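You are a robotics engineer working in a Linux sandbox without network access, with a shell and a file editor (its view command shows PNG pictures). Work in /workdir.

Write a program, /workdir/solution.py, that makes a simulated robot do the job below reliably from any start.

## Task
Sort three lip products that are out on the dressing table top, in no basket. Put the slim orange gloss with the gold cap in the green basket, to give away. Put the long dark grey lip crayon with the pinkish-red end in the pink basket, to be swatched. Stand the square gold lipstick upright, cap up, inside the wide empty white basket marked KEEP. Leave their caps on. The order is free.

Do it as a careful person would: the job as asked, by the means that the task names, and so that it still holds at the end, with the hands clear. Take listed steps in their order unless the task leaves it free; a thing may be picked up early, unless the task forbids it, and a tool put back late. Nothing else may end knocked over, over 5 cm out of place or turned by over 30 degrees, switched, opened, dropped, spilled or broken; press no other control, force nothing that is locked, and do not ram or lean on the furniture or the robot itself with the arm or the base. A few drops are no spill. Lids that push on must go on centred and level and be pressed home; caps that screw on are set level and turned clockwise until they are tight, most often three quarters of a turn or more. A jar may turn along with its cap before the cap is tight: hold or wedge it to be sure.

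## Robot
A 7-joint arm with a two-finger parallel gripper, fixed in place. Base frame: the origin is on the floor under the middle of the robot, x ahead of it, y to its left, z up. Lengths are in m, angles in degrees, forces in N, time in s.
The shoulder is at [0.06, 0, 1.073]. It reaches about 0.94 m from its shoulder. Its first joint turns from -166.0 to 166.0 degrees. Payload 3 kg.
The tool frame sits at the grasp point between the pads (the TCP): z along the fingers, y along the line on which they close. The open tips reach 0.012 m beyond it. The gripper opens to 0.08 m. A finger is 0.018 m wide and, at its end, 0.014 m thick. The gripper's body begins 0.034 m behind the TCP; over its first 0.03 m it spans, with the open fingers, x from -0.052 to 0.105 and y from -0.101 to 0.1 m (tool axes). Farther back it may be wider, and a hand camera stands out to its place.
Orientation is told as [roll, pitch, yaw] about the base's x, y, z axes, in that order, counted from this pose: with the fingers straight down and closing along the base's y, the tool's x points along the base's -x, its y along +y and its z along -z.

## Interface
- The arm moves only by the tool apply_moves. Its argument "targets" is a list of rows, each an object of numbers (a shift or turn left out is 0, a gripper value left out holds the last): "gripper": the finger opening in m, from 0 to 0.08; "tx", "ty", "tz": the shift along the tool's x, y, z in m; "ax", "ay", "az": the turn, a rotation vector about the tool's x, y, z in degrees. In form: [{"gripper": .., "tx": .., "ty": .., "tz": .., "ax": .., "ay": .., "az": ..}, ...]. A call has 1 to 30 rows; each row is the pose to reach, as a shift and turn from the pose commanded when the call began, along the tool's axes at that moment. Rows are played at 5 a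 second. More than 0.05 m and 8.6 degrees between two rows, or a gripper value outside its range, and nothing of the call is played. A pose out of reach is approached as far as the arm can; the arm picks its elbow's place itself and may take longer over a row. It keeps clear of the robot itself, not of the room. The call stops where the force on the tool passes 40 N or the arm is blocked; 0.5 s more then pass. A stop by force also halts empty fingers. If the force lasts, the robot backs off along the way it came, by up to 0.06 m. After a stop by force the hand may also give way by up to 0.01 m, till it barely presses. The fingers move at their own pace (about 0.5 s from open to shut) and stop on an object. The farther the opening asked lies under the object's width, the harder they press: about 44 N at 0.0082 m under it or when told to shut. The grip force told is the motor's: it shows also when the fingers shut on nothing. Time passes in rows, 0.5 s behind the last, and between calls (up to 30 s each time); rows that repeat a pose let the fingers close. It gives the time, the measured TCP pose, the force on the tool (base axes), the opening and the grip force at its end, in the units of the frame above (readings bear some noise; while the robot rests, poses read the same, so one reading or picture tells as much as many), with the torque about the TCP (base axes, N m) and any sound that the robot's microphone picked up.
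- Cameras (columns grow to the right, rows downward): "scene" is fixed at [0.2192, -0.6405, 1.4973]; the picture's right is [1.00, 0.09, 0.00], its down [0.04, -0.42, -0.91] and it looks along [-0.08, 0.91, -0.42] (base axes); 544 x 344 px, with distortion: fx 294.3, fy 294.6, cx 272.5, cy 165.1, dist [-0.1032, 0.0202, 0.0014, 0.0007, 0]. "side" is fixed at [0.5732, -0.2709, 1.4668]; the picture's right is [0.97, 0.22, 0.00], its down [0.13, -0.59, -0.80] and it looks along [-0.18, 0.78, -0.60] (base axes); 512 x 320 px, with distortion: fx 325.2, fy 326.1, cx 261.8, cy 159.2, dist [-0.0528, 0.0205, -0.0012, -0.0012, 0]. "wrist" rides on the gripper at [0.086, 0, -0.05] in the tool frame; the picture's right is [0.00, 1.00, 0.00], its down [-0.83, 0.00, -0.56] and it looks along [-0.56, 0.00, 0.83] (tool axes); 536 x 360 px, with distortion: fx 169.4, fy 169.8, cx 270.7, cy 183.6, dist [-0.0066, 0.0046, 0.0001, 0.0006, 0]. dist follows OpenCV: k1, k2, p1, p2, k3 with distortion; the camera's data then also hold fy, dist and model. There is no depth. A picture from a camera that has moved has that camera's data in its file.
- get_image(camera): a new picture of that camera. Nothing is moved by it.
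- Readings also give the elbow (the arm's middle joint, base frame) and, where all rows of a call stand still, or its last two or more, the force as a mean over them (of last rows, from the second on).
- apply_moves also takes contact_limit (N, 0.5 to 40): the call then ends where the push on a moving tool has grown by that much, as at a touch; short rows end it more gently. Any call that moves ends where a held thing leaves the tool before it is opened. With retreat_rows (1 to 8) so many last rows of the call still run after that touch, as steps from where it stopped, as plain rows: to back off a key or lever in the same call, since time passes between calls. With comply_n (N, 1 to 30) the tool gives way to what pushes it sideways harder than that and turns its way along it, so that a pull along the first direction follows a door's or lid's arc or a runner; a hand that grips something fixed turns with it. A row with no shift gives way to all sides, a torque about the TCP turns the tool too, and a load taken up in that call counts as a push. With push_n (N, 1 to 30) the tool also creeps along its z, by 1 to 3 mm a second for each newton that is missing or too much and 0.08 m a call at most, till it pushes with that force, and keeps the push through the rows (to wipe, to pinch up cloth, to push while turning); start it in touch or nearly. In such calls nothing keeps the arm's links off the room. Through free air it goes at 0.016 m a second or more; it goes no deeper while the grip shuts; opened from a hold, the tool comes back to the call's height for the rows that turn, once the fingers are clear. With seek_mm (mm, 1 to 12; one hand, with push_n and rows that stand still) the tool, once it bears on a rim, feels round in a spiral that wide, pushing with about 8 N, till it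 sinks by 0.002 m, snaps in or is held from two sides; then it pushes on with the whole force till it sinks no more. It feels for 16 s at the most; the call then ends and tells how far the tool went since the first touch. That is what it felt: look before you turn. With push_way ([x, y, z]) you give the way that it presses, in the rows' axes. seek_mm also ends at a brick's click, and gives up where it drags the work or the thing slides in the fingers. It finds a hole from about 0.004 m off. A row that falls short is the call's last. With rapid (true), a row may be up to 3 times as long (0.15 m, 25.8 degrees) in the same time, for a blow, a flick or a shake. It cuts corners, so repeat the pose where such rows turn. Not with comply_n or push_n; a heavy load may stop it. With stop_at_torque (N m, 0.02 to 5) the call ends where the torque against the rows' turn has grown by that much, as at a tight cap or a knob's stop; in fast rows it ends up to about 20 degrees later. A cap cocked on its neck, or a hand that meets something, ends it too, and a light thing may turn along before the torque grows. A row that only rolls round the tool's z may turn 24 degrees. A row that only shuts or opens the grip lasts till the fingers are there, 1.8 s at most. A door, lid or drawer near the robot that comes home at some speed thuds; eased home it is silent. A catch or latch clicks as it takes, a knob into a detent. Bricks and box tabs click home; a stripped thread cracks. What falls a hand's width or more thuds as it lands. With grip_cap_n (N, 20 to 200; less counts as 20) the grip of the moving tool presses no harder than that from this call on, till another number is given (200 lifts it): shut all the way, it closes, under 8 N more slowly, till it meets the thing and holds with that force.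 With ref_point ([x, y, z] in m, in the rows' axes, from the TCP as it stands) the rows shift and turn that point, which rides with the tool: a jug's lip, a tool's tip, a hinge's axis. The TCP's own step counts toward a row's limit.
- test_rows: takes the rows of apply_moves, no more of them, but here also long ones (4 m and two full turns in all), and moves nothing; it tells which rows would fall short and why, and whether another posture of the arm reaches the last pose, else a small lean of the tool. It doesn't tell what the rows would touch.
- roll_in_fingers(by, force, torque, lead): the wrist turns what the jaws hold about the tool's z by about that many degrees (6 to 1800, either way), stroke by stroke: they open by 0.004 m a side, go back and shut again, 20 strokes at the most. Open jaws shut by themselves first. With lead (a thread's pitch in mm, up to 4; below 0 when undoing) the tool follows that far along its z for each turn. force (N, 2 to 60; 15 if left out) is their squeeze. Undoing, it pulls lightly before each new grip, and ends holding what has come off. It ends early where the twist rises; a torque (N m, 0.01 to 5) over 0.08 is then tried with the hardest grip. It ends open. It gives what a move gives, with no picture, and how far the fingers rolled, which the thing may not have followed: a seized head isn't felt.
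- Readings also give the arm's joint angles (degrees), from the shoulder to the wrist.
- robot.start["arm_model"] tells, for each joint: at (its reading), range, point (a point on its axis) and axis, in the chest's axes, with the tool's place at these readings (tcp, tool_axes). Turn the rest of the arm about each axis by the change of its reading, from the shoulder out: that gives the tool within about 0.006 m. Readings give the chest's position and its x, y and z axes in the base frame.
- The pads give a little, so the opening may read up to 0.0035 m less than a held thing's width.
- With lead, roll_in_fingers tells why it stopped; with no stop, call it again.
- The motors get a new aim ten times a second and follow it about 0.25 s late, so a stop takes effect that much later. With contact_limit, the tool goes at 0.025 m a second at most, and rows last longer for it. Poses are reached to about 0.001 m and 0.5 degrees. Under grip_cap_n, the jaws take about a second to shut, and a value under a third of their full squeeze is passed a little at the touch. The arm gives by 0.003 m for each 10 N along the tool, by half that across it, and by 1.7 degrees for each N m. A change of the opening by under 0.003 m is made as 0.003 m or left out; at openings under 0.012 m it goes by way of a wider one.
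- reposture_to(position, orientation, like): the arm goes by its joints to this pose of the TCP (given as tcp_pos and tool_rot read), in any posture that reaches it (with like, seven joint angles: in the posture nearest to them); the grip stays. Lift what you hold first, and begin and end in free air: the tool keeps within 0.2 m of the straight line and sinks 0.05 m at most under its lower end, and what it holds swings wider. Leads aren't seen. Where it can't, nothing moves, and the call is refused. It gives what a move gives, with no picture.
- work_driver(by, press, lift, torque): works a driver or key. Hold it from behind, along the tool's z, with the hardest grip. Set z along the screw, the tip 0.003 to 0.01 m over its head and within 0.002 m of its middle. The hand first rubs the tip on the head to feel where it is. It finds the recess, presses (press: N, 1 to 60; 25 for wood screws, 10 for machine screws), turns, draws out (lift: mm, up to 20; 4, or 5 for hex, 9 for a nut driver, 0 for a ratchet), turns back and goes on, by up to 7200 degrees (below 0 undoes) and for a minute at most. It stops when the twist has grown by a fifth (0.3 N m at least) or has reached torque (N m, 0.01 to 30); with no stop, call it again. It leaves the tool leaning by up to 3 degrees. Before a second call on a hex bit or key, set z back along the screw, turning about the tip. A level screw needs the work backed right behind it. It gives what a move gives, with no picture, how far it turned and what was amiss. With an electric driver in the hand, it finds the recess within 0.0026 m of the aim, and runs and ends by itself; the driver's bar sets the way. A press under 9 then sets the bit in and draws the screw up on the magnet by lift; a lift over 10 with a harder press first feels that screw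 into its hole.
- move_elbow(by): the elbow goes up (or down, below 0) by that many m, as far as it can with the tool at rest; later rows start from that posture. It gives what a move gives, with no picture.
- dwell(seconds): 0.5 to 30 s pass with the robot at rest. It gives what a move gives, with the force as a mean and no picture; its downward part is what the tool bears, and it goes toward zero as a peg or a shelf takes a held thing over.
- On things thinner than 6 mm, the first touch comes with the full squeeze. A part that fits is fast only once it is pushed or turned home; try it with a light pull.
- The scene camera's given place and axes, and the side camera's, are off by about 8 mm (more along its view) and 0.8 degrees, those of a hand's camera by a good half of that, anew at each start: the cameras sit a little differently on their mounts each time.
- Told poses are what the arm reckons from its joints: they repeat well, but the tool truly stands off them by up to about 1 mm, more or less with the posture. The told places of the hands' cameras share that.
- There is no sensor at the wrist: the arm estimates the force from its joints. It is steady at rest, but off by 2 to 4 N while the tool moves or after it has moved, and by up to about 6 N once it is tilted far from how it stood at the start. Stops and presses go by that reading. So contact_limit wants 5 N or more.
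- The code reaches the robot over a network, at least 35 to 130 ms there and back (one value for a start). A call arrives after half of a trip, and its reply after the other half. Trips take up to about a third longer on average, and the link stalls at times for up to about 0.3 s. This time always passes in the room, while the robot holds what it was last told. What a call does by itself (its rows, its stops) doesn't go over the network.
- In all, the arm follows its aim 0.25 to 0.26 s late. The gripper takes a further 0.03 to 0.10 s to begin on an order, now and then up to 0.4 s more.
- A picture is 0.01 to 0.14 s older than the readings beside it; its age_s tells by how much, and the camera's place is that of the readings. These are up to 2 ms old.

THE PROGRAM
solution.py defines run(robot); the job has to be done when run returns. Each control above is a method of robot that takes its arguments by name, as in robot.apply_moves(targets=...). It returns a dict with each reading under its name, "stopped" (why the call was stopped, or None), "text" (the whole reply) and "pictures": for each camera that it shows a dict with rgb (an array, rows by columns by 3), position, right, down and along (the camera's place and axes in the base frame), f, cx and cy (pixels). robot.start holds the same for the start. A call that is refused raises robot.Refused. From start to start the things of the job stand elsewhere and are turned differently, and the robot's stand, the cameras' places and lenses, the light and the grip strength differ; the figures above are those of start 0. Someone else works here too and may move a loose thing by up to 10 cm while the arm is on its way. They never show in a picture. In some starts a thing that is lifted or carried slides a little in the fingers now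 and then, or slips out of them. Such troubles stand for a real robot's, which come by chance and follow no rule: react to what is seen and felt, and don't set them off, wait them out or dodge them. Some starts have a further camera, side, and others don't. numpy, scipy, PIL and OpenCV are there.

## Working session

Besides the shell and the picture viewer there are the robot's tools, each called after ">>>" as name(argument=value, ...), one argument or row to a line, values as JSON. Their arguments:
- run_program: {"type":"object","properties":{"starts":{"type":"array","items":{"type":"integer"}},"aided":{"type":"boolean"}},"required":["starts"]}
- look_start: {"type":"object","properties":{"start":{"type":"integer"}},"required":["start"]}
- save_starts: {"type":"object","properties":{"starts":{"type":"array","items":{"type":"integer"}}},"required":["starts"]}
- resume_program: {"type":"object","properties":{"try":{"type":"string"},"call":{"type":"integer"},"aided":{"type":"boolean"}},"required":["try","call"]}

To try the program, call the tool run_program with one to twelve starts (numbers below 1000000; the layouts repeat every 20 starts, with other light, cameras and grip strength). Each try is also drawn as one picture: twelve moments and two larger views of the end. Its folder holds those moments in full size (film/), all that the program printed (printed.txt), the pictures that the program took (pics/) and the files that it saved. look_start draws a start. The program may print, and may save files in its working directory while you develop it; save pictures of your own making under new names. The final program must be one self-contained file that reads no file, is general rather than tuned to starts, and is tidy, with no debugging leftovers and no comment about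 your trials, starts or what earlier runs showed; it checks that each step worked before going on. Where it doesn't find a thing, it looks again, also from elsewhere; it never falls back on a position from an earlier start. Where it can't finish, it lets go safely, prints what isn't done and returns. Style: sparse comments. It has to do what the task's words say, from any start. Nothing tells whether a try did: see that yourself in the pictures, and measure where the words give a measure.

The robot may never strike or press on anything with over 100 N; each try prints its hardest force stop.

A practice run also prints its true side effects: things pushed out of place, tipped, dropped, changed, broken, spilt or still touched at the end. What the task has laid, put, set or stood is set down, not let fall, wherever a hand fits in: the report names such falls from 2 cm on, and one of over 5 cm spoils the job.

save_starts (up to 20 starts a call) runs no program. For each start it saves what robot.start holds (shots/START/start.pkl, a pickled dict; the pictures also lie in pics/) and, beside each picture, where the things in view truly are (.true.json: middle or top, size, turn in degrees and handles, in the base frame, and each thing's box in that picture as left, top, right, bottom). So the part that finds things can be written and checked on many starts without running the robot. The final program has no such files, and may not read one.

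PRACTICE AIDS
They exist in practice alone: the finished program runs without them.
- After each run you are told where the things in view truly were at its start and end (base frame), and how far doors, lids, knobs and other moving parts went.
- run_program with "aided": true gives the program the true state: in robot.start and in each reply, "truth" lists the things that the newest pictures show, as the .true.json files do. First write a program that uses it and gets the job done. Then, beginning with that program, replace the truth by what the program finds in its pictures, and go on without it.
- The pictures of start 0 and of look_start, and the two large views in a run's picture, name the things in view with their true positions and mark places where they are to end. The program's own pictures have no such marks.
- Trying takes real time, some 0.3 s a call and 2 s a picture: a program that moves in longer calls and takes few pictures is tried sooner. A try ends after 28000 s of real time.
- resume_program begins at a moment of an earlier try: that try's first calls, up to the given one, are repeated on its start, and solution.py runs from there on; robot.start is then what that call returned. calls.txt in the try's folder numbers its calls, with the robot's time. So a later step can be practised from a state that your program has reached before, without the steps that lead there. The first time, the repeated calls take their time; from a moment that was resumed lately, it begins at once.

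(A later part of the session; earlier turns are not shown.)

View /workdir/runs/031_start318/film.png

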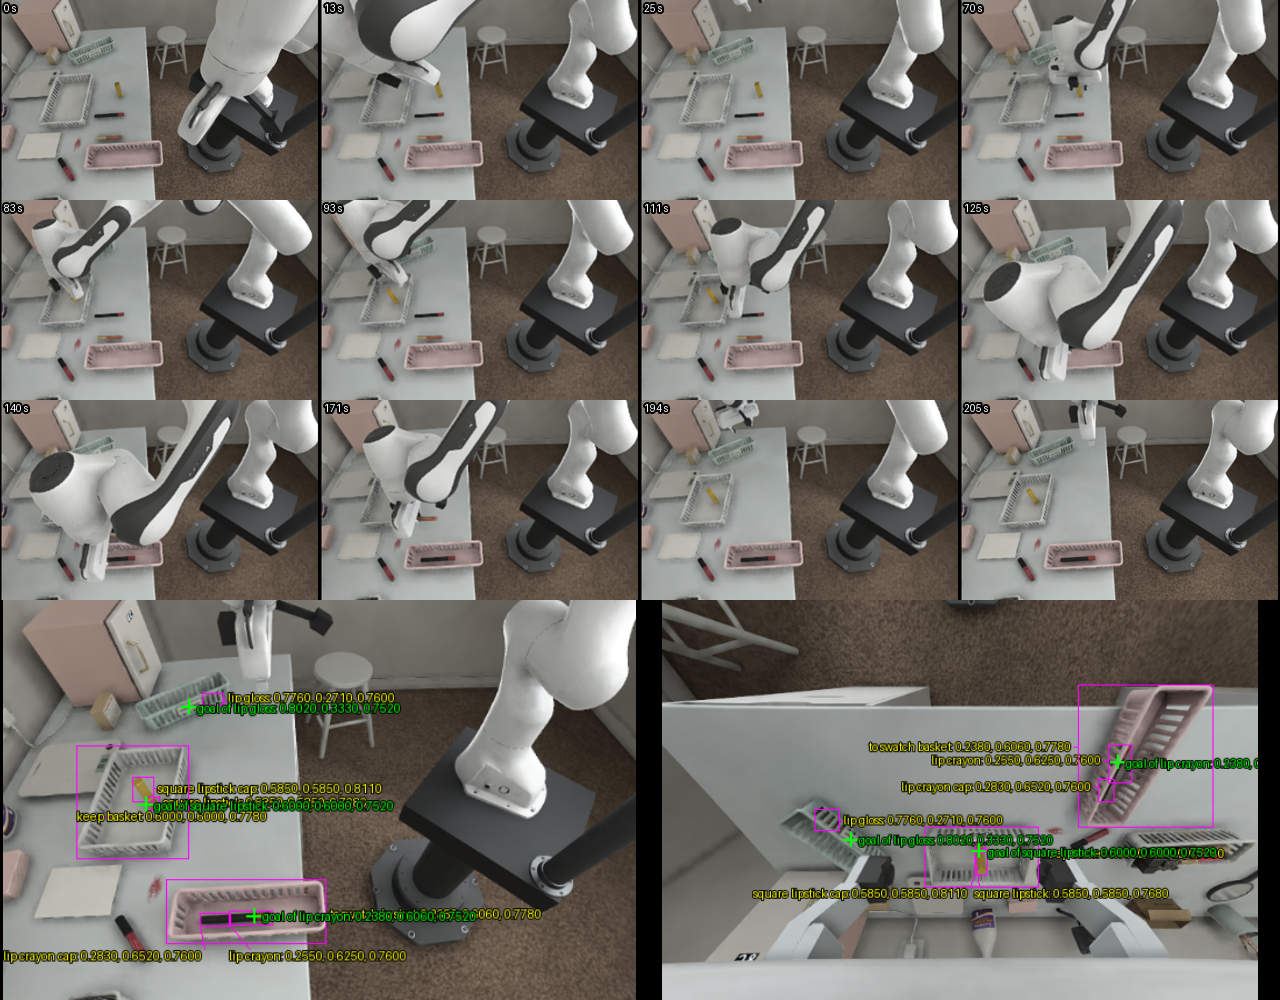

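```bash
cd /workdir && cmp solution.py runs/032_start329/solution.py && cmp solution.py runs/031_start310/solution.py && echo same-as-tested; grep -nE "TRACE|truth|open\(|pickle|sleep" solution.py; grep -n "#" solution.py; python - <<'E'
import ast,re
s=open('/workdir/solution.py').read(); t=ast.parse(s)
names=[n.name for n in ast.walk(t) if isinstance(n,(ast.FunctionDef,ast.ClassDef))]+[a.asname or a.name for n in t.body if isinstance(n,(ast.Import,ast.ImportFrom)) for a in n.names]+[x.id for n in t.body if isinstance(n,ast.Assign) for tg in n.targets for x in ast.walk(tg) if isinstance(x,ast.Name)]
print('unused:',[n for n in names if len(re.findall(r'\b%s\b'%n,s))<2])
E
```

```text
same-as-tested
140:# ---------------------------------------------------------------- seeing
429:    if item.clear:  # At a grazing angle, glass washes out the colour behind it.
521:# ---------------------------------------------------------------- planning
705:# ---------------------------------------------------------------- acting
707:# Viewpoints as (bearing, distance from the shoulder, height over the table, twist, pitch).
712:# Twists of the hand that bring its camera to the near side of a place, and to the far side.
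unused: ['run']
```

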